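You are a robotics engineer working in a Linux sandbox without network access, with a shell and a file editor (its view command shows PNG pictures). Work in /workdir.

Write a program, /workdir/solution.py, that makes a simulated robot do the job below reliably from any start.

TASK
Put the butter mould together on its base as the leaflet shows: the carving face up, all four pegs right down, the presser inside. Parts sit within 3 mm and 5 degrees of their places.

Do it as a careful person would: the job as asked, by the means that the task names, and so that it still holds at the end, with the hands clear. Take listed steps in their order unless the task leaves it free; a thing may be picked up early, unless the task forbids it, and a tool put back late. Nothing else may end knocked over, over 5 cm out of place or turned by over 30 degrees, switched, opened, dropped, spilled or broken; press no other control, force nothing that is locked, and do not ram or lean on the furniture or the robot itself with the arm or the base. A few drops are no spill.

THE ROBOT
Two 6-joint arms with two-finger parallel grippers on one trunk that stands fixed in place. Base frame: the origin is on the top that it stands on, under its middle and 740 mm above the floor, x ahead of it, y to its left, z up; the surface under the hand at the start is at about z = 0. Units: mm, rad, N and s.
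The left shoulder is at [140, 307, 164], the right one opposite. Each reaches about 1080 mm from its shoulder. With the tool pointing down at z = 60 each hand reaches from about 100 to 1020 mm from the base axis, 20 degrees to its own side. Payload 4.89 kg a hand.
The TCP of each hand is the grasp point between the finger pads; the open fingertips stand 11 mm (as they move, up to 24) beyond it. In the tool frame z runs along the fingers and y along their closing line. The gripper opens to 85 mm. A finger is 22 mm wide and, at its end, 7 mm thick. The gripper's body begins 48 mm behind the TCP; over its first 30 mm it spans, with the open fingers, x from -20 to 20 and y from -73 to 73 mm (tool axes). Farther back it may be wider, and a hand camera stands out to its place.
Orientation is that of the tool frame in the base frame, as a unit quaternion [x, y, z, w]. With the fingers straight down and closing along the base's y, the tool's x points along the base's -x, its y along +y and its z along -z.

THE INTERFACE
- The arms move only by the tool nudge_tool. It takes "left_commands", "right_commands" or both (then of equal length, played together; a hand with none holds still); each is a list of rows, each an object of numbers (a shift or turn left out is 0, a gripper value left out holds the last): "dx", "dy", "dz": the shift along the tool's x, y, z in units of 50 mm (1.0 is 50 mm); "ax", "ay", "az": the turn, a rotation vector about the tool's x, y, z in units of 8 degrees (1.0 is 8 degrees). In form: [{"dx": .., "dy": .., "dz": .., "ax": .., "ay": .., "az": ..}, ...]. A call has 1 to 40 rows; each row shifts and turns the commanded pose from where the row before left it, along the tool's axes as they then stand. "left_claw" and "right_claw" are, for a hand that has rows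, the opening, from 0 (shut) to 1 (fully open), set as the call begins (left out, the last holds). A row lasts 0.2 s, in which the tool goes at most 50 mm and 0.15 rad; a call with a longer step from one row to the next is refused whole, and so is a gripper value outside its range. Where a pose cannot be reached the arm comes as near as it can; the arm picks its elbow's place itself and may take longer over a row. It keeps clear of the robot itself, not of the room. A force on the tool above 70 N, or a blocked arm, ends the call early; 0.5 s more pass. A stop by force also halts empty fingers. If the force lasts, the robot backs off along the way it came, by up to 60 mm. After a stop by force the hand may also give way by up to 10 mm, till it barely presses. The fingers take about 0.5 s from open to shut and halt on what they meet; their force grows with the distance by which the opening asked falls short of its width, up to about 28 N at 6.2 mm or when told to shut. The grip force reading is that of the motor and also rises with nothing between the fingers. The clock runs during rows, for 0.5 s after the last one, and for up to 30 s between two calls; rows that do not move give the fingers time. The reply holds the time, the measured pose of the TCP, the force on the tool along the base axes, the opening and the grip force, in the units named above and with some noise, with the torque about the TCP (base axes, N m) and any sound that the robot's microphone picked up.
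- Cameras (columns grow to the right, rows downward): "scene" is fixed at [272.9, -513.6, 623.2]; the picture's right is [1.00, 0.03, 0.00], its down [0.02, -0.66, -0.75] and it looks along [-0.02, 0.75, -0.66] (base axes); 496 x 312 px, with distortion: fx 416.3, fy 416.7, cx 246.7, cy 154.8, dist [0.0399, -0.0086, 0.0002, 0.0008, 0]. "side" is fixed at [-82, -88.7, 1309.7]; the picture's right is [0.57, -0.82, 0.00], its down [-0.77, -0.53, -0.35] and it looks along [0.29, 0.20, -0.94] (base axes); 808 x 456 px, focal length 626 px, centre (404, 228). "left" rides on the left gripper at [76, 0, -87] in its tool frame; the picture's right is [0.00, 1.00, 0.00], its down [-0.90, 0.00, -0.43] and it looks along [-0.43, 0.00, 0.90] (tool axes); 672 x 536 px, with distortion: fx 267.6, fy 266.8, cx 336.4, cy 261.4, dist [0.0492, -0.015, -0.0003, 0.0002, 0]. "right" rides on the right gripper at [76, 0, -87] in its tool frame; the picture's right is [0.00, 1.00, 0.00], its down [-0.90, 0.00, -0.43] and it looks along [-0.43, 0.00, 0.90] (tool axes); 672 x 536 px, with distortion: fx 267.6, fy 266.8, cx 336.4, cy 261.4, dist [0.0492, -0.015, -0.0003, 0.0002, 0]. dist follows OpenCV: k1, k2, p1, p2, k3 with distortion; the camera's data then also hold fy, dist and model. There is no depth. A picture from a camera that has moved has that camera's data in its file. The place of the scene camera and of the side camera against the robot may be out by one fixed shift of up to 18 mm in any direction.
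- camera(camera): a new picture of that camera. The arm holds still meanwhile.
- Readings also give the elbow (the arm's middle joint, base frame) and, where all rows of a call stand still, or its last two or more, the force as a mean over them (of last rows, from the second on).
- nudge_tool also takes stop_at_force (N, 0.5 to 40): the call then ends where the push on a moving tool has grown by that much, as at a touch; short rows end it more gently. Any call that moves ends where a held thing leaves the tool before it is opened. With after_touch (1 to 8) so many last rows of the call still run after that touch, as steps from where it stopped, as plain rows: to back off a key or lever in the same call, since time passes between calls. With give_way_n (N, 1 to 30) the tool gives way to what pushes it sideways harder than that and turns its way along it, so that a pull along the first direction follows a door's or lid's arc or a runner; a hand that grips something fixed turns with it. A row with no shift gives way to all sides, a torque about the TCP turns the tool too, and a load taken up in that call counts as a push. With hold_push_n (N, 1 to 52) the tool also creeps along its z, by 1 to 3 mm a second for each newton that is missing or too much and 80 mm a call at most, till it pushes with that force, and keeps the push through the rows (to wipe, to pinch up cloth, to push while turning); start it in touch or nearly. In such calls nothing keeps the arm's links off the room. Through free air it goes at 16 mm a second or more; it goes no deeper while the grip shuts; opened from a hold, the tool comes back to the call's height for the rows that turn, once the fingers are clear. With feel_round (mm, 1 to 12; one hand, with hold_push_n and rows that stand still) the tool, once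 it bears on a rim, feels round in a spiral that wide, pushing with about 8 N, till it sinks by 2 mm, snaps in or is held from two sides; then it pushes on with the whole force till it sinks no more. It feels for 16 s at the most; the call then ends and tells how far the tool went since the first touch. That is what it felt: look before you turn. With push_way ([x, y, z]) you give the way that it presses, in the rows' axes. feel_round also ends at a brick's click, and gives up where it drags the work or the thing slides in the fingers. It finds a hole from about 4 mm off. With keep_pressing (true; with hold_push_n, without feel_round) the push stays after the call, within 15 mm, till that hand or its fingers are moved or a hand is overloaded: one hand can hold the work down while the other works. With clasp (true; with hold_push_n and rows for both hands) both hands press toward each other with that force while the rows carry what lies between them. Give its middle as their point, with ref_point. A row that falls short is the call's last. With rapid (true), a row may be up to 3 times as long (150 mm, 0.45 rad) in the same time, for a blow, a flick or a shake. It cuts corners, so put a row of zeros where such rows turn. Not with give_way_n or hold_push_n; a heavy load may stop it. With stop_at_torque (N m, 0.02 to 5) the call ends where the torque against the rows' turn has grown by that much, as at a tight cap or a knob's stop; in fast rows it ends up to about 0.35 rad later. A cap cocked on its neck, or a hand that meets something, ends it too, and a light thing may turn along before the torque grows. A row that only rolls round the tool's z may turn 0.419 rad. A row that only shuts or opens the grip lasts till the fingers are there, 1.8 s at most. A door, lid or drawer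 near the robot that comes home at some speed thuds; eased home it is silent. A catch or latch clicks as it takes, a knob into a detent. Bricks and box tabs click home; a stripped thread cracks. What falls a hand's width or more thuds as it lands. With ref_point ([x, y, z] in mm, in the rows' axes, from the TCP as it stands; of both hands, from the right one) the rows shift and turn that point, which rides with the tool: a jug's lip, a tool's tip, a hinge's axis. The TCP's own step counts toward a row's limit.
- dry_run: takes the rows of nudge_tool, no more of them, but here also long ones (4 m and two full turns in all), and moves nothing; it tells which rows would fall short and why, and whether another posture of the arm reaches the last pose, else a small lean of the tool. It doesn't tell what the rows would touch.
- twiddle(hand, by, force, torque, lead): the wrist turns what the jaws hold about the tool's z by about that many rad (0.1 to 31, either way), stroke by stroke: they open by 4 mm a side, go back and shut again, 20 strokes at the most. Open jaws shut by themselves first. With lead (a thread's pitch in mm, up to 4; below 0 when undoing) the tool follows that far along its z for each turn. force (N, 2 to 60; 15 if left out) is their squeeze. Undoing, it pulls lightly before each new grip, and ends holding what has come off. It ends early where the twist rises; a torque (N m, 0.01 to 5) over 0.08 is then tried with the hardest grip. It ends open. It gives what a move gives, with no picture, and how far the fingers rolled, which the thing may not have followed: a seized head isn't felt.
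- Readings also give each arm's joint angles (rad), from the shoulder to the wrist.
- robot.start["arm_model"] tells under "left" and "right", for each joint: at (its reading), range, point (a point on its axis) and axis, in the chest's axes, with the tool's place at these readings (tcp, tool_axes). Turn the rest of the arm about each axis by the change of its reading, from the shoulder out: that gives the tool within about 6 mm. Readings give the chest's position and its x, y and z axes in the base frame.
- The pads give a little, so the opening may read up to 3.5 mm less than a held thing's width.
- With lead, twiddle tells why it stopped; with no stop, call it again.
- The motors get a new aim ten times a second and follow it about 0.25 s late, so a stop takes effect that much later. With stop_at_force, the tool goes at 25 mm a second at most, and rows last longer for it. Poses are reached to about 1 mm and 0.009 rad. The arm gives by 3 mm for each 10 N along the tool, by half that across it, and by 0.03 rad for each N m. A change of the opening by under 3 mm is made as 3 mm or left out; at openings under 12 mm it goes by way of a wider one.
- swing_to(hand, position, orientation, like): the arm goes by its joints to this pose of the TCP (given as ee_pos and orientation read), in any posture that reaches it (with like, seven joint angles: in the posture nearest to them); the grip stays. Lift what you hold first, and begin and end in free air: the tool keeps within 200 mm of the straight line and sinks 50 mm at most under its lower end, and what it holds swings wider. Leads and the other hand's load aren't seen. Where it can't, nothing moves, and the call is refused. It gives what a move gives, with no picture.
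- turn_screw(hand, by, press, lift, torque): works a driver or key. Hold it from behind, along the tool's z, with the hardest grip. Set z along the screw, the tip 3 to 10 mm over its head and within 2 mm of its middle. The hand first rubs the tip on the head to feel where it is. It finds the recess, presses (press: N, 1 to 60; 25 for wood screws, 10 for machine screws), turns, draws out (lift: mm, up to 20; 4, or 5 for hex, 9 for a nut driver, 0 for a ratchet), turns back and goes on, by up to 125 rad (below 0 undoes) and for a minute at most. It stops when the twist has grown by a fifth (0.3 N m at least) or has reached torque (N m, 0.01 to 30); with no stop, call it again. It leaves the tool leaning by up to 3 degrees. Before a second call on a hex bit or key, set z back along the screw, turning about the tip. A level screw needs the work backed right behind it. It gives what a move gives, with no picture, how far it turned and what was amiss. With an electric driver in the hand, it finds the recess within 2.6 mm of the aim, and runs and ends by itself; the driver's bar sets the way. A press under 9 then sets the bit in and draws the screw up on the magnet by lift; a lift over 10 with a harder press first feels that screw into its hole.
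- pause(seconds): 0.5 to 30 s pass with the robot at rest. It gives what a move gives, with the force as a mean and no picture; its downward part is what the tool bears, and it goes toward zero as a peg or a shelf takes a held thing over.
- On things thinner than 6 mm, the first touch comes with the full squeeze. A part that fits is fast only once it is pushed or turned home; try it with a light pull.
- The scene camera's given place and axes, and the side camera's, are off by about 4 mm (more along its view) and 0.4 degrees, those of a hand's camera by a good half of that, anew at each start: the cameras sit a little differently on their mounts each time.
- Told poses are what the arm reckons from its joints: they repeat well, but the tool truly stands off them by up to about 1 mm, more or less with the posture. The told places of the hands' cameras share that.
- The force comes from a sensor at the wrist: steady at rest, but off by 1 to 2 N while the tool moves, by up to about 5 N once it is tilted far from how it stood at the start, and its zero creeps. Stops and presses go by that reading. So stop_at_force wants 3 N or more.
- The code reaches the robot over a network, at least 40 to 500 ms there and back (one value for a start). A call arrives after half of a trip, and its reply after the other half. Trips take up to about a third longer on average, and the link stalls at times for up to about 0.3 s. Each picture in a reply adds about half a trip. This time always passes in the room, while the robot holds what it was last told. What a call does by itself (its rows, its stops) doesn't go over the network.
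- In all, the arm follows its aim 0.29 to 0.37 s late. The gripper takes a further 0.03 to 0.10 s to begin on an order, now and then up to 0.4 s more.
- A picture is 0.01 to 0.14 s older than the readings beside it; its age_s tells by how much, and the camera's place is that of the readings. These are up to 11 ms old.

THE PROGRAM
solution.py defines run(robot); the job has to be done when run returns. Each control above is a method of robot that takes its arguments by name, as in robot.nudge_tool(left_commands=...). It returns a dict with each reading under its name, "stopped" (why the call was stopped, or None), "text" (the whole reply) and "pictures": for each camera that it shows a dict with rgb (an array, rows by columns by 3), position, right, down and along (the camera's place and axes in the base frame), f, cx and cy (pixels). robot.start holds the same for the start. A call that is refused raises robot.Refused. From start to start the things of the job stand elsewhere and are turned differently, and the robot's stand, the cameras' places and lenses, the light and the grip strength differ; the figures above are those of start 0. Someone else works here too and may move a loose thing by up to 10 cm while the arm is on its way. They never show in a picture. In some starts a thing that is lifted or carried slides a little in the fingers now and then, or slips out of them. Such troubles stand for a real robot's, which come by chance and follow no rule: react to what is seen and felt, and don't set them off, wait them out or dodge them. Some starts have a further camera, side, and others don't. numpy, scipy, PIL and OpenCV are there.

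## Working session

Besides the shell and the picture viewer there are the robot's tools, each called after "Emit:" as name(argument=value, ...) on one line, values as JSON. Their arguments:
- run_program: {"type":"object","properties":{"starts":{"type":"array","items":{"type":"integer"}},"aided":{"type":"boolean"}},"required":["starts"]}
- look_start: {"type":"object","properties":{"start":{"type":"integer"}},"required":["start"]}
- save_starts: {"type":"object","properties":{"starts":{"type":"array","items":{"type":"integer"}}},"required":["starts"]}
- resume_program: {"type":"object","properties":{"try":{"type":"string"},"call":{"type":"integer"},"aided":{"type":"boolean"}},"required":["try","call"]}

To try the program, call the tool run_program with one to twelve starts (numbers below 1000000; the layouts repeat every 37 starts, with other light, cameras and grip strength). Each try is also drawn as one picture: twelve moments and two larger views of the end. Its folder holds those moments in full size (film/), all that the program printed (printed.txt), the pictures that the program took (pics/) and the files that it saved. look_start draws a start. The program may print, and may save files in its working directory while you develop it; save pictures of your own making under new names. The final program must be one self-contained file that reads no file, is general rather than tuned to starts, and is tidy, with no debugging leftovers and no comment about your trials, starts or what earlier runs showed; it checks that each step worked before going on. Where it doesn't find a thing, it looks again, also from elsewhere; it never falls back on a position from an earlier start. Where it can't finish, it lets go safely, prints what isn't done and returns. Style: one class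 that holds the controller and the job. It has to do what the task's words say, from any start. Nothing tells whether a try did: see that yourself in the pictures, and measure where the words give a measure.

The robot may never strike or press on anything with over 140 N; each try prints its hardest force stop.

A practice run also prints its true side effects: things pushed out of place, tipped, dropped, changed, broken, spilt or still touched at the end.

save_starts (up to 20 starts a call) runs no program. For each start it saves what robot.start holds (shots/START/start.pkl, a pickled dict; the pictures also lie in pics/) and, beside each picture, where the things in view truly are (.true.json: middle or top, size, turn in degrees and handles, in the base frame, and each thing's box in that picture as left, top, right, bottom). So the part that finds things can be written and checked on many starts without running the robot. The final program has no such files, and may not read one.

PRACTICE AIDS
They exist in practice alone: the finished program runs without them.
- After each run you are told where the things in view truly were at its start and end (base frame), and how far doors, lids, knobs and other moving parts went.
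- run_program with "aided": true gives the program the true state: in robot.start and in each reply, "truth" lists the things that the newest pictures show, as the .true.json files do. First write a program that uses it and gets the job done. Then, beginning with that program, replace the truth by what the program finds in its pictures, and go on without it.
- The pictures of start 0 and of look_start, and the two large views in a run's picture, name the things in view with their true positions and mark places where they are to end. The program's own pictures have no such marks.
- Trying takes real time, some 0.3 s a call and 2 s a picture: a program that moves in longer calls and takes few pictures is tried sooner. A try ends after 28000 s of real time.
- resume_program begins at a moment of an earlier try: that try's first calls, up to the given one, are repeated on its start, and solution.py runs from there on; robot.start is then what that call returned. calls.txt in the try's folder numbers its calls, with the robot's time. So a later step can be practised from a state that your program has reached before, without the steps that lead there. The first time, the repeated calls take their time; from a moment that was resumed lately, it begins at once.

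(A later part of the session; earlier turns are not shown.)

```bash
cd /workdir && cat src/h_job.py
```

```text
    # Handling parts

    def clear_hands(self):
        """Frees an empty hand from whatever it is at, then lifts both to cruising height."""
        meet = gap_between(*self.aim.values())[0] < HANDOVER_STAND_OFF
        for hand in HANDS:
            if not self.load[hand] and (meet or bottom(placed(self.aim[hand], self.balls(hand))) < CRUISE_HEIGHT - 5):
                if self.opening(hand) > 2.5:
                    self.set_fingers(hand, self.opening(hand) + 4)
                clear = backed(self.aim[hand], HANDOVER_STAND_OFF if meet else STAND_OFF)
                self.lead(hand, straight(self.aim[hand], clear, 10), stop_at_force=15)
        for hand in HANDS:
            self.rise(hand)

    def close_on(self, hand, part, grasp):
        """Goes the last stretch to a grasp by feel and shuts the fingers on the part."""
        goal = part.pose @ grasp.tool
        self.go(hand, backed(goal, STAND_OFF - 6))
        if not self.grope(hand, goal, 2.5):
            if gap_between(self.tool(hand), goal)[0] > 3:
                raise RuntimeError(f"the fingers met something at the {part.kind}")
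            self.go(hand, backed(self.aim[hand], 1.5))
        self.set_fingers(hand, 0)
        if not -4 < self.opening(hand) - grasp.width < 2.5:
            raise RuntimeError(f"the fingers missed the {part.kind}")
        offset = inv(self.tool(hand)) @ goal
        offset[1, 3] = 0
        part.grasp, part.grip, part.seat, part.tries = grasp, offset @ inv(grasp.tool), None, 0

    def take(self, hand, part, grasp):
        self.focus = middle(part)
        self.go_to(hand, lift_path(part.kind, part.pose, grasp) + reach_path(part.pose @ grasp.tool))
        self.set_fingers(hand, grasp.width + FINGER_ROOM)
        view = self.look(hand)
        self.check_neighbours(view, part)
        self.measure(view, part)
        self.go(hand, backed(part.pose @ grasp.tool, STAND_OFF))
        self.measure(self.look(hand), part)
        self.close_on(hand, part, grasp)
        self.load[hand] = part
        self.measure_load(hand, GRIPPED, [])
        self.go(hand, *lift_path(part.kind, part.pose, Record(tool=inv(part.grip), width=grasp.width))[1:])

    def hover(self, hand, pose):
        """Carries the load to cruising height over this pose; gives the tool's way down from there."""
        part = self.load[hand]
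        self.focus = pose[:3, 3]
        path = lift_path(part.kind, pose, part.grasp)
        self.go_to(hand, reach_path(path[0]) + path)
        return path[::-1]

    def let_go(self, hand):
        """Opens the fingers and backs them off; gives a picture from there."""
        part, self.load[hand] = self.load[hand], None
        part.pose = self.tool(hand) @ part.grip
        self.set_fingers(hand, part.grasp.width + 7)
        self.go(hand, backed(self.aim[hand], STAND_OFF), step=10)
        return self.look(hand)

    def guided(self, hand, seat):
        """Whether the load is so far in that it can't turn any more."""
        part = self.load[hand]
        return (inv(self.base.pose @ seat) @ self.tool(hand) @ part.grip)[2, 3] < GUIDED.get(part.kind, -np.inf)

    def sight(self, hand, seat, touched=False):
        """Measures the load and the mould in one picture. Gives the pose at which the part is
        to end, and how far above that its highest corner is."""
        part = self.load[hand]
        view = self.measure_load(hand, HELD, SLIDES + TURNS if touched and not self.guided(hand, seat) else SLIDES)
        self.measure(view, self.base)
        self.check_neighbours(view, part)
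        target = self.base.pose @ seat
        height = misfit(part.kind, target, part.pose)[1]
        if part.kind == "peg" and height > 30:
            boards = [board for board in self.seated() if board.kind == "side board"]
            board = min(boards, key=lambda board: gap_between(board.pose, target)[0])
            fit = fit_thing([view], board.kind, board.pose, self.standing(board),
                            spreads=SEATED / [2, 2, 4, 6, 6, 3], reaches=NARROW)
            holes = carry(fit.pose if fit.agreement > 0.4 else board.pose, grid((63, -63), [0], [BOARD_HEIGHT]))
            target[:2, 3] = holes[norm(holes - target[:3, 3], axis=1).argmin(), :2]
        return target, height

    def enter(self, hand, target, height, inward):
        """One try at feeding the load into its place from this height; it ends where the way down is blocked.
        Each try leads with another corner and slides farther; with a peg it aims farther out on a spiral."""
        part = self.load[hand]
        corner = np.array([(-1) ** part.tries, inward or (-1) ** (part.tries // 2)])
        stretch = min(1 + part.tries / 5, 2)
        spiral = 0.4 * np.sqrt(max(part.tries - 1, 0)) * (part.kind == "peg")
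        shift = spiral * np.array([np.cos(2.4 * part.tries), np.sin(2.4 * part.tries)])
        part.tries += 1
        points = np.array([*ENTRIES[part.kind], HOME], float)
        if part.kind == "presser":
            # Its knob swings between the pads with hardly a force, so it goes home only once it is seen inside.
            points = points[:-1] if height > 41 else points[-2:]
        points = points[max(0, np.sum(points[:, 2] > height + 4) - 1):]
        for (x, y, z, pitch, roll), before in zip(points, [height, *points[:, 2]]):
            lean = np.radians((-corner[1] * roll, corner[0] * pitch, 0))
            goal = target @ make_pose((*(stretch * corner * (x, y) + shift), z), lean) @ inv(part.grip)
            if not self.grope(hand, goal, 2.5 if abs(z - before) > 10 else 1.0) and z < before:
                return

    def put(self, hand, place):
        """Seats the load in this place on the base."""
        part, seat = self.load[hand], inv(self.base.pose) @ place
        self.hover(hand, place)
        target = self.sight(hand, seat)[0]
        self.go(hand, raised(target, ENTRIES[part.kind][0][2] + 12) @ inv(part.grip), step=15)
        inward = np.sign(inv(seat)[1, 3]) if part.kind.endswith("board") else 0
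        for attempt in range(TRIES):
            target, height = self.sight(hand, seat, attempt > 0)
            if height < KINDS[part.kind].slack * (1 + part.tries / 30):
                break
            self.enter(hand, target, height, inward)
            if part.kind == "peg" and not self.guided(hand, seat):
                # It stands on the rim of its hole and is lifted till its tip can be seen.
                self.go(hand, raised(self.aim[hand], 17))
        else:
            raise RuntimeError(f"the {part.kind} doesn't go into its place")
        if part.kind == "end board":
            self.go(hand, self.aim[hand] @ part.grip @ flat_pose(0, -0.5 * inward, 0.3) @ inv(part.grip))
        view = self.let_go(hand)
        part.seat = seat
        self.move_base(self.base.pose)
        self.measure(view, self.base)
        fit = self.refit([view], part)
        if fit.agreement > 0.5:
            part.pose = fit.pose
            self.note_seat(part)
        if part.seat is None or fit.agreement < 0.55:
            raise RuntimeError(f"the {part.kind} isn't seen to sit right")
        self.check_neighbours(view, part)
        self.rise(hand)

    def set_down(self, hand, pose):
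        part = self.load[hand]
        self.hover(hand, pose)
        self.measure_load(hand)
        self.go(hand, raised(pose, 15) @ inv(part.grip), step=15)
        self.grope(hand, raised(pose, -5) @ inv(part.grip), 1.0, 3.5)
        view = self.let_go(hand)
        part.pose = pose
        self.measure(view, part)
        self.rise(hand)

    def hand_over(self, giver, grasp, pose):
        part, taker = self.load[giver], OTHER[giver]
        self.focus = pose[:3, 3]
        waiting = backed(pose @ grasp.tool, HANDOVER_STAND_OFF)
        self.set_fingers(taker, grasp.width + HANDOVER_ROOM)
        self.travel(taker, [waiting])
        self.go_to(giver, [pose @ part.grasp.tool])
        self.go_to(taker, [waiting])
        self.measure_load(giver)
        width = part.grasp.width
        self.close_on(taker, part, grasp)
        self.load = {taker: part, giver: None}
        self.set_fingers(giver, width + HANDOVER_ROOM)
        self.go(giver, backed(self.aim[giver], HANDOVER_STAND_OFF), step=15)
        self.measure_load(taker, GRIPPED)

    # The job

    def free_spots(self, part):
        """Roomy places on the table, the ones nearest to the base first."""
        spots = grid(np.arange(180, 381, 50), np.arange(-250, 301, 50), [20])
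        gaps = np.minimum(box_distance(spots, self.obstacles(part)[1:]), 110)
        costs = norm(spots - self.base.pose[:3, 3], axis=1) - 10 * gaps
        return [spots[i, :2] for i in np.argsort(costs)[:6] if gaps[i] > min(80, gaps.max() - 1)]

    def plan_move(self, part, pose, places):
        """The hand and grasp with which a part gets from this pose straight to one of the places, or None."""
        room = self.room(part)
        return best_take(part.kind, pose, room, lambda hand, grasp, start, limit:
                         best_leave(hand, part.kind, grasp, start, places, room, limit))

    def plan_handover(self, part):
        room, spots = self.room(part), self.free_spots(part)
        return best_take(part.kind, part.pose, room,
                         lambda hand, grasp, _, limit: best_handover(hand, part.kind, grasp, spots, room, limit))

    def plan_removal(self, part):
        return best_take(part.kind, part.pose, self.room(part), lambda *_: Record(cost=0))

    def relays(self, part):
        """Upright poses on the table from which a part can be taken to its place."""
        if (0, 0) not in KINDS[part.kind].stances:
            return []
        poses = [flat_pose(*spot, 0, yaw) for spot in self.free_spots(part) for yaw in np.arange(4) * np.pi / 4]
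        places = self.free_seats(part.kind, part)
        return list(itertools.islice((pose for pose in poses if self.plan_move(part, pose, places)), 6))

    def in_the_way(self, kind):
        """The parts that have to come off the mould before one of this kind goes on, the highest first."""
        recess = [(self.base.pose @ pose, half) for pose, half in [box(72, 47, 300)]]
        parts = [part for part in self.standing() if part.kind in ORDER
                 and (part.seat is None or part.kind == "side board" and kind in ORDER[:2])
                 and box_distance(part_balls(part.kind, part.pose)[:, :3], recess).min() < 3]
        return sorted(parts, key=lambda part: -middle(part)[2])

    def walling_in(self, part):
        """The seated parts that can come off to make room round a part: boards before pegs, near before far."""
        walls = [wall for wall in self.seated() if wall.kind in ("side board", "peg") and not self.pegged(wall)]
        return sorted(walls, key=lambda wall: (wall.kind == "peg", norm(middle(wall) - middle(part))))

    def fetch(self, kind):
        """Picks up a part of this kind, or one that is in its way, so that it can be seated, stood up
        elsewhere, handed over or at least laid down on a freer spot."""
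        if wanted := self.in_the_way(kind):
            wanted += self.walling_in(wanted[0])
        else:
            wanted = sorted((part for part in self.standing() if part.kind == kind and part.seat is None),
                            key=lambda part: gap_between(part.pose, self.base.pose)[0])
        for part in wanted:
            due = part.kind == kind and part.seat is None
            plan = (due and self.plan_move(part, part.pose, self.free_seats(kind))
                    or self.plan_move(part, part.pose, self.relays(part))
                    or due and self.plan_handover(part) or self.plan_removal(part))
            if plan:
                return self.take(plan.hand, part, plan.grasp)
        self.focus = middle(wanted[0]) if wanted else None
        raise RuntimeError(f"the {wanted[0].kind} can't be reached" if wanted else f"no {kind} is in sight")

    def deliver(self, hand, kind):
        """Seats the load if it is next and the grasp allows it; else stands it up or hands it over."""
        part, room = self.load[hand], self.room()
        due = part.kind == kind and not self.in_the_way(kind) and part.tries < 2 * TRIES

        def leave(places):
            return best_leave(hand, part.kind, part.grasp, self.joints(hand), places, room)

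        if due and (plan := leave(self.free_seats(kind))):
            self.put(hand, plan.pose)
        elif plan := leave(self.relays(part)):
            self.set_down(hand, plan.pose)
        elif due and (plan := best_handover(hand, kind, part.grasp, self.free_spots(part), room)):
            self.hand_over(hand, plan.grasp, plan.pose)
        else:
            self.lay_down(hand)

    def lay_down(self, hand):
        """Lowers the load, however it is held, till it touches the table at a free spot, and lets go of it."""
        part = self.load[hand]
        level = np.array(self.aim[hand])
        level[:2, 3] = 0
        for spot, yaw in itertools.product(self.free_spots(part), np.arange(4) * np.pi / 2):
            top = flat_pose(*spot, 0, yaw) @ level
            low = raised(top, -bottom(placed(top, self.balls(hand))))
            if self.travel(hand, [low, raised(low, CRUISE_HEIGHT)]):
                break
        self.grope(hand, raised(self.aim[hand], -bottom(placed(self.aim[hand], self.balls(hand))) - 5), 3)
        self.let_go(hand)
        self.focus = middle(part)
        raise RuntimeError(f"the {part.kind} had to be put down")

    def undone(self):
        """The kinds of which parts aren't in their places yet, in the leaflet's order."""
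        return [kind for kind in ORDER if any(part.kind == kind and part.seat is None for part in self.things)]

    def build(self):
        troubles, doubtful, inspected = 0, True, False
        for _ in range(MOST_STEPS):
            holders = [hand for hand in HANDS if self.load[hand]]
            try:
                if doubtful:
                    self.review()
                    doubtful, inspected = False, not self.undone()
                elif holders:
                    self.deliver(holders[0], self.undone()[0])
                elif self.undone():
                    self.fetch(self.undone()[0])
                elif inspected:
                    break
                else:
                    self.focus, doubtful = middle(self.base), True
            except (RuntimeError, self.robot.Refused) as trouble:
                print(trouble)
                troubles, doubtful = troubles + 1, True
                if troubles > MOST_TROUBLES:
                    break

    def finish(self):
        """Puts down what is still held, moves the arms out of the way and reports."""
        steps = [self.clear_hands]
        for hand in HANDS:
            steps += [functools.partial(self.lay_down, hand), self.clear_hands] if self.load[hand] else []
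        for step in steps + [functools.partial(self.park, hand) for hand in HANDS]:
            try:
                step()
            except (RuntimeError, self.robot.Refused) as trouble:
                print(trouble)
        print("Not in place: " + ", ".join(self.undone()) if self.undone() else "The mould is put together.")


def run(robot):
    builder = MouldBuilder(robot)
    builder.build()
    builder.finish()
```

```bash
cd /workdir && cat src/f_motion.py src/g_seeing.py
```

```text
# ---------------------------------------------------------------------------------------------
# The controller and the job

THINGS = ["base", "peg block", "presser", "plate"] + 2 * ["side board"] + 2 * ["end board"] + 4 * ["peg"]
ORDER = ["plate", "end board", "side board", "peg", "presser"]
TABLE, BACK_WALL, UNSEEN = box(2000, 2000, (-50, 0)), box((690, 900), 2000, 2000), box((440, 900), 2000, (0, 275))
# Views of the whole table for the right hand: x, y, z, yaw and pitch in degrees
TOUR = [(340, -380, 350, 90, 0), (330, -100, 350, 90, 10), (480, -150, 350, 170, -15),
        (230, -120, 350, 20, 0), (330, -330, 350, 0, 10), (200, -60, 380, 150, 5)]
# A part goes in with one corner first, which is then slid against the rim before the rest follows.
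# Its waypoints: x and y toward that corner, height above the seat, pitch and roll in degrees.
ENTRIES = {
    "plate": [(-1.5, -1.5, 11, 1.9, 3.5), (-1.5, -1.5, 5.6, 1.9, 3.5), (1, 1, 5.6, 1.9, 3.5), (0.6, 0.6, 1.5, 0, 0)],
    "end board": [(-1.8, -1.8, 14, 0, 0), (-1.8, -1.8, 8, 3, 0), (-1.8, 0.7, 8, 3, 0), (-1.8, 0.7, 4.5, 3, 0),
                  (1.4, 0.7, 4.5, 3, 0), (1, 0.7, 1.5, 0, 0)],
    "side board": [(-1.5, -1.8, 35, 3, 0), (-1.5, -1.8, 27.5, 3, 0), (1.2, -1.8, 27.5, 3, 0), (0.6, -1.8, 22, 0, 0),
                   (0, -1.8, 8, 0, 0), (0, 0.3, 8, 0, 0), (0, 0.3, 1.5, 0, 0)],
    "peg": [(0, 0, 68, 0, 0), (0, 0, 43, 0, 0), (0, 0, 15, 0, 0)],
    "presser": [(-1.5, -1.5, 54, 2.8, 5), (-1.5, -1.5, 46.4, 2.8, 5), (1, 1, 46.4, 2.8, 5),
                (0.6, 0.6, 42, 0, 0), (0, 0, 37, 0, 0)],
}
HOME = (0, 0, -3.5, 0, 0)
# The heights above their seats under which the mould holds these parts upright
GUIDED = {"peg": 60, "presser": 30}
# Spreads, about the tool's axes, of a part that was just gripped and of one that stayed put in the fingers
GRIPPED, HELD = np.array([0.7, 0.4, 0.3, 0.01, 0.01, 0.005]), np.array([0.2, 0.2, 0.3, 0.005, 0.006, 0.005])
# A held part slides by its weight, and it turns between the pads where it meets something.
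SLIDES = [(flat_pose(0, 0, drop), HELD * [1, 1, 10, 1, 0.7, 1], FINE) for drop in np.arange(-5, 13, 2.5)]
TURNS = [(make_pose(turn=(0, sign * angle, 0)), HELD * [1.5, 1, 1.5, 1, 8, 1], FINE)
         for angle in (0.03, 0.08, 0.14, 0.2) for sign in SIGNS]
# How far a part may have slipped in the fingers, the spreads for fitting it then, and in which ways it can slip
SLIP, LOOSE = np.array([4, 0, 12, 0.1, 0.8, 0.2]), np.array([2, 0, 3, 0.05, 0.06, 0.06])
FREEDOMS = {"presser": (1, 1, 1, 1, 1, 1), "peg": (0, 0, 1, 0, 1, 0)}
SEEN, SURE = 0.6, 0.78
# The agreement under which a held part may have slipped
DOUBTS = {"plate": SURE, "end board": SEEN, "side board": SURE, "peg": 0.5, "presser": SEEN}
TRIES, MOST_STEPS, MOST_TROUBLES = 9, 120, 24


class MouldBuilder:
    def __init__(self, robot):
        self.robot = robot
        self.state = robot.start
        self.aim = {hand: self.tool(hand) for hand in HANDS}
        self.mount = {hand: CAMERA_MOUNT.copy() for hand in HANDS}
        self.calibrated = False
        self.load = {hand: None for hand in HANDS}
        # A thing's pose is None while it is missing; its seat is its pose on the base once it is in place.
        self.things = [Record(kind=kind, pose=None, seat=None) for kind in THINGS]
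        self.base, self.block = self.things[:2]
        self.leaflet = None
        # The map's cells without wooden things that have no part in the job
        self.uncluttered = 1
        links = arm_body("left", self.joints("left"))[1][0]
        self.wall = max(NEAREST_WALL, (links[:, :, 1].max(1) + LINK_RADII).max() + 20)
        self.focus = None
        self.reviews = 0
        self.caution = 0

    # Readings

    def tool(self, hand):
        turn = Rotation.from_quat(self.state[hand + "_orientation"]).as_rotvec()
        return make_pose(self.state[hand + "_ee_pos"], turn)

    def joints(self, hand):
        return np.delete(self.state[hand + "_joint angles"], 2)

    def opening(self, hand):
        return float(np.clip(self.state[hand + "_width"], 0, FULL_OPENING))

    def balls(self, hand):
        """The hand as it is now, with what it holds, in the tool frame."""
        load = self.load[hand]
        own = hand_balls(self.opening(hand))
        return own if load is None else np.vstack([own, part_balls(load.kind, load.grip)])

    def standing(self, *left_out):
        """The things whose places are known and that no hand holds."""
        return [thing for thing in self.things
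                if thing.pose is not None and not any(thing is other for other in (*left_out, *self.load.values()))]

    def obstacles(self, *left_out):
        room = [TABLE, BACK_WALL, BRACKET, box(2000, (self.wall, 2000), 2000)]
        return room + solid_of(self.standing(*left_out)) + (solid_of([self.leaflet]) if self.leaflet else [UNSEEN])

    def room(self, *left_out):
        """What a plan has to respect."""
        return Record(boxes=self.obstacles(*left_out),
                      leeway={hand: leeway(hand, self.joints(hand), self.obstacles()) for hand in HANDS})

    def look(self, hand):
        picture = self.robot.camera(camera=hand)["pictures"][hand]
        # The camera's axes tell how the tool is turned more finely than the readings do.
        axes = np.c_[picture["right"], picture["down"], picture["along"]] @ CAMERA_MOUNT[:3, :3].T
        tool = make_pose(self.state[hand + "_ee_pos"], Rotation.from_matrix(axes).as_rotvec())
        return prepare(Record(
            hand=hand, tool=tool, camera=tool @ self.mount[hand], rgb=np.asarray(picture["rgb"]),
            focal=np.array([picture["f"], picture.get("fy", picture["f"])]),
            centre=np.array([picture["cx"], picture["cy"]]) - 0.5, dist=picture.get("dist", np.zeros(5)),
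            opening=self.opening(hand), joints={h: self.joints(h) for h in HANDS}))

    # Moving

    def lead(self, hand, poses, opening=None, **options):
        """Leads the tool through the poses, a row for each; tells whether it got to the last."""
        if opening is not None:
            options[hand + "_claw"] = float(np.clip(opening / FULL_OPENING, 0, 1))
        for first in range(0, len(poses), 40):
            start, batch = self.aim[hand], poses[first:first + 40]
            # After a fast move the arm may need a rest to catch up with its aim.
            for rows in rows_along(start, batch), rows_along(start, 4 * [start]):
                self.state = self.robot.nudge_tool(**{hand + "_commands": rows}, **options)
                reached, stopped = self.tool(hand), self.state["stopped"] or ""
                length, angle = gap_between(batch[-1], reached)
                arrived = not stopped and length < 8 and angle < 0.04
                if arrived or stopped:
                    break
            self.aim[hand] = batch[-1] if arrived else reached
            if "on the row's line" in stopped:
                passed = [pose for a, b in zip([start, *batch], batch) for pose in straight(a, b, 0.2)]
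                self.aim[hand] = min(passed, key=lambda pose: norm((pose - reached)[:3, 3]))
            self.check_loads()
            if not arrived:
                return False
        return True

    def check_loads(self):
        for hand, part in self.load.items():
            if part is not None and self.opening(hand) < max(2.5, part.grasp.width - 6):
                self.focus = self.tool(hand)[:3, 3]
                self.load[hand] = part.pose = None
                raise RuntimeError(f"the {part.kind} slipped out of the {hand} hand")

    def glide(self, hand, poses):
        """Moves through free air, rests, and checks the reckoned aim against the readings."""
        if not self.lead(hand, poses + 2 * poses[-1:]):
            self.caution = min(self.caution + 10, 40)
            raise RuntimeError(f"the {hand} arm was stopped on its way")
        strayed = gap_between(self.aim[hand], self.tool(hand))[0] > 2.5
        self.aim[hand] = blend(self.aim[hand], self.tool(hand), 1.0 if strayed else 0.15)

    def go(self, hand, *goals, step=20.0):
        self.glide(hand, [pose for a, b in zip([self.aim[hand], *goals], goals) for pose in straight(a, b, step)])

    def grope(self, hand, goal, step, force=5.0):
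        """A slow, straight move that ends at a touch; tells whether the way was free.
        It makes up for what the arm has missed sideways so far."""
        self.aim[hand] = raised(self.tool(hand), self.aim[hand][2, 3] - self.tool(hand)[2, 3])
        return self.lead(hand, straight(self.aim[hand], goal, step), stop_at_force=force)

    def set_fingers(self, hand, opening):
        self.lead(hand, [self.aim[hand]] * 4, opening)

    def rise(self, hand):
        lacking = CRUISE_HEIGHT - bottom(placed(self.aim[hand], self.balls(hand)))
        if lacking > 2:
            self.go(hand, raised(self.aim[hand], lacking), step=15)

    def follow(self, hand, way):
        """Moves along joint waypoints in rows that are as long as is allowed."""
        poses = [self.aim[hand]]
        for a, b in zip(way, way[1:]):
            joints = joint_line(a, b, 10.0)
            tools, kept = arm_body(hand, joints)[0], 0
            for i in range(1, len(tools)):
                length, angle = gap_between(poses[-1], tools[i])
                if length > 36 or angle > 0.1 or np.abs(joints[i] - joints[kept]).max() > 0.12 or i == len(tools) - 1:
                    poses += straight(poses[-1], tools[i], 49)
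                    kept = i
            poses.append(poses[-1])
        self.glide(hand, poses[1:])

    def way_to(self, hand, goal, other_joints):
        """A way for the arm that stays at cruising height and clear of everything."""
        balls, boxes = self.balls(hand), self.obstacles()

        def spare(joints):
            gap, lowest = room_gap(hand, joints, balls, boxes)
            body = body_gap(hand, joints, other_joints, balls) - self.caution
            return np.min([body, gap - TRAVEL_GAP, lowest - CRUISE_HEIGHT + 5], axis=0)

        return find_way(self.joints(hand), goal, spare)

    def park(self, hand):
        ways = (self.way_to(hand, joints, self.joints(OTHER[hand])) for joints in self.room().leeway[hand].parks)
        way = next(filter(None, ways), None)
        if way:
            self.follow(hand, way)

    def travel(self, hand, path):
        """Brings the tool to the last pose of a path; tells whether there was a way.
        The other arm, if it is empty, first makes room for the whole path."""
        other, balls, room = OTHER[hand], self.balls(hand), self.room()
        needed = np.array([solve_arm(hand, pose) for pose in path])
        if np.isnan(needed).any() or room_gap(hand, needed[-1], balls, room.boxes)[0] < 0:
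            return False
        rests = [self.joints(other), *([] if self.load[other] else room.leeway[other].parks)]
        gaps = np.array([body_gap(hand, needed, rest, balls).min() for rest in rests])
        for index in np.argsort(-np.minimum(gaps, 10 + self.caution), kind="stable")[:np.sum(gaps > -2)]:
            aside = self.way_to(other, rests[index], self.joints(hand)) if index else []
            way = None if aside is None else self.way_to(hand, needed[-1], rests[index])
            if way:
                if aside:
                    self.follow(other, aside)
                self.follow(hand, way)
                return True
        return False

    def go_to(self, hand, path):
        if not self.travel(hand, path):
            raise RuntimeError(f"the {hand} arm finds no way")

    # Finding and measuring

    def seated(self):
        return [thing for thing in self.things if thing.seat is not None]

    def free_seats(self, kind, *left_out):
        """The places on the base that still wait for a part of this kind."""
        taken = [part.pose for part in self.standing(*left_out) if part.kind == kind and part.seat is not None]
        places = [self.base.pose @ seat for seat in seats(kind)] if kind in ORDER else []
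        return [place for place in places if all(gap_between(place, pose)[0] > 15 for pose in taken)]

    def pegged(self, part):
        """Whether a seated part is locked in by a peg, so that it can't have left its place."""
        return part.seat is not None and part.kind in ORDER[:3] and any(
            peg.kind == "peg" and gap_between(peg.pose, part.pose)[0] < 80 for peg in self.seated())

    def note_seat(self, part):
        """Decides by its measured pose whether a part sits in one of its places."""
        pegged, part.seat = self.pegged(part), None
        for place in self.free_seats(part.kind, part):
            beside, above, lean = misfit(part.kind, place, part.pose)
            if pegged or beside < 6 and above < KINDS[part.kind].slack + 1 and lean < 0.08:
                part.seat = inv(self.base.pose) @ part.pose

    def move_base(self, pose):
        self.base.pose = pose
        for part in self.seated():
            part.pose = pose @ part.seat

    def refit(self, views, thing):
        """Fits a thing where it is thought to be, and a little farther along its length."""
        others, spreads = self.standing(thing), STANDING if thing.seat is None else SEATED
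        fit = fit_thing(views, thing.kind, thing.pose, others, spreads=spreads)
        if thing.kind == "peg":
            shifts = [] if thing.seat is None else [(0, 0, 5), (0, 0, 10)]
        else:
            shifts = [] if fit.agreement > 0.7 else [(0, 0, 0), (10, 0, 0), (-10, 0, 0)]
        return better_fit(fit, [fit_thing(views, thing.kind, thing.pose @ make_pose(shift), others,
                                          spreads=spreads, reaches=COARSE) for shift in shifts])

    def measure(self, view, thing):
        """Updates a thing's pose from a picture, which has to show it where it was expected."""
        self.focus = middle(thing)
        fit = self.refit([view], thing)
        if fit.agreement < 0.45 or gap_between(fit.pose, thing.pose)[0] > 8:
            raise RuntimeError(f"the {thing.kind} isn't where it was")
        thing.pose = fit.pose
        self.move_base(self.base.pose)

    def check_neighbours(self, view, part):
        """Makes sure that the things near a part are where they were; the knuckles hide the lowest rows."""
        view = masked(view, view.free * (np.arange(len(view.free)) < 370)[:, None])
        for thing in self.standing(part):
            if thing.kind != "peg" and not self.pegged(thing) and gap_between(thing.pose, part.pose)[0] < 220:
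                fits = (fit_thing([view], thing.kind, thing.pose, self.standing(thing), reaches=reaches)
                        for reaches in (FINE, COARSE))
                if all(fit.count > 60 and fit.agreement < 0.3 for fit in fits):
                    self.focus = middle(thing)
                    raise RuntimeError(f"the {thing.kind} isn't where it was")

    def fit_load(self, view, part, changes):
        """The fits of a held part after each of these moves about the pads, given with their spreads and reaches."""
        pads = view.tool @ make_pose((0, 0, 12), (0, np.arctan2(-view.tool[2, 0], -view.tool[2, 2]), 0))
        return [fit_thing([view], part.kind, pads @ change @ inv(pads) @ part.pose, self.standing(),
                          spreads=spreads, reaches=reaches, pivot=pads) for change, spreads, reaches in changes]

    def trace_slip(self, view, fit):
        """Searches, in ever narrower rounds, for a held part that may have slipped far from this fit."""
        freedom = np.array(FREEDOMS.get(fit.kind, (1, 0, 1, 0, 1, 0)))
        random, best = np.random.default_rng(0), fit
        for scale, reaches in (1, COARSE), (0.6, COARSE), (0.4, FINE), (0.2, FINE):
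            steps = random.triangular(-scale, 0, scale, (40, 6)) * SLIP * freedom
            changes = [(make_pose(step[:3], step[3:]), HELD + LOOSE * freedom, reaches) for step in steps]
            best = max([best, *self.fit_load(view, best, changes)], key=evidence)
        gain = 12 if best.agreement > 0.85 and best.count > 100 else 30
        found = best.support > fit.support + gain and best.agreement > (SURE if fit.kind == "peg" else SEEN)
        return best if found else fit

    def measure_load(self, hand, spreads=HELD, changes=SLIDES):
        """Takes a picture, updates from it how the part lies in the fingers, and gives the rest of the picture."""
        part, view = self.load[hand], self.look(hand)
        part.pose = view.tool @ part.grip
        near = masked(view, unblocked(view, 190))
        fit, *rivals = self.fit_load(near, part, [(np.eye(4), spreads, NARROW), *changes])
        fit = better_fit(fit, rivals)
        if changes and fit.agreement < DOUBTS[part.kind]:
            fit = self.trace_slip(near, fit)
        if fit.agreement > 0.45:
            part.pose, part.grip = fit.pose, inv(view.tool) @ fit.pose
        if gap_between(inv(part.grip), part.grasp.tool)[1] > 0.25:
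            part.grasp = Record(tool=inv(part.grip), width=part.grasp.width)
            raise RuntimeError(f"the {part.kind} has turned in the fingers")
        for pose, half in solid_of([part]):
            blank(view, view.free, carry(pose, half * grid(SIGNS, SIGNS, SIGNS)))
        return view

    def viewers(self):
        """The hands that can go and look: one that holds something has to stay over the table, so it goes itself."""
        return [hand for hand in HANDS if self.load[hand]] or HANDS

    def look_about(self, hand):
        return self.measure_load(hand) if self.load[hand] else self.look(hand)

    def tour(self):
        """Pictures of the whole table."""
        views = []
        for hand in self.viewers():
            if not self.load[hand]:
                self.set_fingers(hand, FULL_OPENING)
            self.park(OTHER[hand])
            side = MIRROR[hand][1]
            for x, y, z, yaw, pitch in TOUR:
                self.travel(hand, [tool_down(x, side * y, z, side * np.radians(yaw), np.radians(pitch))])
                views.append(self.look_about(hand))
        return views

    def look_round(self, place):
        """Pictures of a place from all sides, other ones each time, with the fingers beside it."""
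        views = []
        for yaw in np.arange(6) * np.pi / 3 + 0.4 * self.reviews % 1:
            hands = sorted(self.viewers(), key=lambda hand: norm(self.tool(hand)[:3, 3] - place))
            for height, hand in itertools.product((210, 330), hands):
                if self.travel(hand, [flat_pose(*place[:2], 0, yaw) @ tool_down(20, 0.7 * height, height)]):
                    views.append(self.look_about(hand))
                    break
        return views

    def confirm(self, views, thing):
        """Updates a thing from the pictures; false if they ought to show it there and don't."""
        if thing.pose is None:
            return False
        fit = self.refit(views, thing)
        if fit.count > 100 and fit.agreement > SEEN:
            thing.pose = fit.pose
            self.note_seat(thing)
        stored = upright_peg(thing) and thing.seat is None
        if fit.count <= (300 if stored else 100) or self.pegged(thing):
            return True
        shaded = stored or (fit.count <= 300 if thing.seat is None else thing.kind in ORDER[:2])
        return fit.agreement > (0.4 if shaded else SEEN)

    def find_base(self, views, wood):
        if not self.confirm(views, self.base):
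            pose, earlier = likely_poses(wood, "base", np.eye(4), 1)[0][1], self.base.pose
            if earlier is not None:
                pose = min((pose @ turn for turn in alike("base")), key=lambda pose: gap_between(pose, earlier)[1])
            riders = [Record(kind=part.kind, pose=pose @ part.seat) for part in self.seated()]
            fit = fit_thing(views, "base", pose, riders, reaches=COARSE, mounts=None if self.calibrated else self.mount)
            if fit.agreement < 0.5:
                raise RuntimeError("the base isn't in sight")
            self.base.pose = fit.pose
        self.move_base(self.base.pose)

    def register(self, views):
        """Evens out the arms' small errors between pictures that show the base well."""
        for view in views:
            fit = fit_thing([view], "base", self.base.pose, self.standing(self.base), spreads=SEATED / STEADY)
            if fit.count > 150 and fit.agreement > SEEN:
                view.camera = self.base.pose @ inv(fit.pose) @ view.camera

    def guesses(self, views, wood, kind, place):
        """Sets of scored poses in which a thing may be, the likelier ones first, each with how to fit them."""
        if kind == "peg" and self.block.pose is not None:
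            holes = [self.block.pose @ hole for hole in BLOCK_HOLES]
            others = [thing.pose for thing in self.standing() if thing.kind == kind]
            yield [(0.8, hole) for hole in holes if all(gap_between(hole, pose)[0] > 10 for pose in others)], {}
        for stance in KINDS[kind].stances:
            yield likely_poses(wood, kind, resting(kind, np.radians((*stance, 0))), 4), {}
        yield [(0.8, pose) for pose in self.free_seats(kind)], dict(spreads=SEATED)
        if place is not None and kind in ORDER:
            poses = tumbled_poses(views, kind, place, self.standing(), self.leaflet)
            yield [(0.7, pose) for pose in poses], dict(spreads=LEANING, reaches=COARSE)

    def search(self, views, wood, kind, place):
        """The best fit for a missing thing of this kind."""
        best = Record(kind=None, agreement=0, merit=-np.inf)
        solids = [TABLE] + ([] if kind in ("peg", "peg block") else solid_of(self.standing()))
        for poses, options in self.guesses(views, wood, kind, place):
            for score, pose in poses:
                fit = fit_thing(views, kind, pose, self.standing(), **options)
                sunk = box_distance(part_balls(kind, fit.pose)[:, :3], solids).min() < -5
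                if sunk or options.get("spreads") is LEANING and fit.count < 400:
                    fit.agreement = 0
                fit.merit = fit.agreement + score / 2
                best = max(best, fit, key=lambda fit: fit.merit)
            if best.agreement > (SEEN if upright_peg(best) else SURE):
                break
        if kind == "plate":
            faces = [best.pose, best.pose @ upended(kind)]
            carved = [fit_thing(views, "carving", pose, [*self.standing(), Record(kind=kind, pose=backed(pose, 1))],
                                spreads=SEATED / 10, reaches=NARROW).agreement for pose in faces]
            best.pose = faces[np.argmax(carved if max(carved) > 0.35 else [-pose[2, 2] for pose in faces])]
        return best

    def take_stock(self, views, place=None):
        """Checks the known things against pictures of the table or of a place, and searches for the
        missing ones. Gives the likeliest place of one that isn't found, else None."""
        wood, hints = wood_map(views, self.leaflet) * self.uncluttered, []
        self.find_base(views, wood)
        if place is not None:
            self.register(views)
            wood *= norm(plane(MAP_X, MAP_Y)[..., :2] - place[:2], axis=2) < 250
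        for thing in self.standing(self.base):
            if not self.confirm(views, thing):
                thing.pose = thing.seat = None
        erase(wood, self.standing())
        missing = [thing for thing in self.things if thing.pose is None]
        # A thing that is found may be what hid another, so each find earns the others a new search.
        while missing:
            thing = missing.pop(0)
            fit = self.search(views, wood, thing.kind, place)
            if fit.agreement > (0.5 if upright_peg(fit) else SEEN):
                thing.pose = fit.pose
                self.note_seat(thing)
                erase(wood, [thing])
                missing, hints = missing + [other for other, _ in hints], []
            else:
                hints.append((thing, middle(fit)))
        if not hints and not self.calibrated:
            erase(wood, self.standing(), 50)
            self.uncluttered = cv2.erode(np.float32(wood[0] < 0.3), None)
        return hints[0][1] if hints else None

    def survey(self):
        """Takes stock of the whole table; the first time, that also tells how the cameras sit on the hands."""
        if self.leaflet is None:
            for hand in HANDS:
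                self.go(hand, raised(self.aim[hand], max(5, TOUR[0][2] - self.aim[hand][2, 3])), step=40)
        views = self.tour()
        if self.leaflet is None or self.viewers() == HANDS:
            self.leaflet, self.wall = find_leaflet(views), max(self.wall, find_wall(views))
        hint = self.take_stock(views)
        if not self.calibrated:
            for thing, fit in zip(self.standing(), fit_things(views, self.standing(), [], mounts=self.mount)):
                thing.pose = fit.pose
            self.calibrated = True
        return hint

    def inspect(self, place):
        """Takes stock round a place; tells whether all things are known then."""
        views = self.look_round(place)
        return len(views) >= 3 and self.take_stock(views, place) is None

    def review(self):
        """Gets the hands clear and looks till all things are found: round the focus, over the whole table,
        round the likeliest place of a missing thing, and round the mould."""
        self.clear_hands()
        self.reviews += 1
        place, self.focus = self.focus, None
        if place is None or not self.inspect(place):
            hint = self.survey()
            if hint is not None and not self.inspect(hint):
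                self.inspect(middle(self.base))
```

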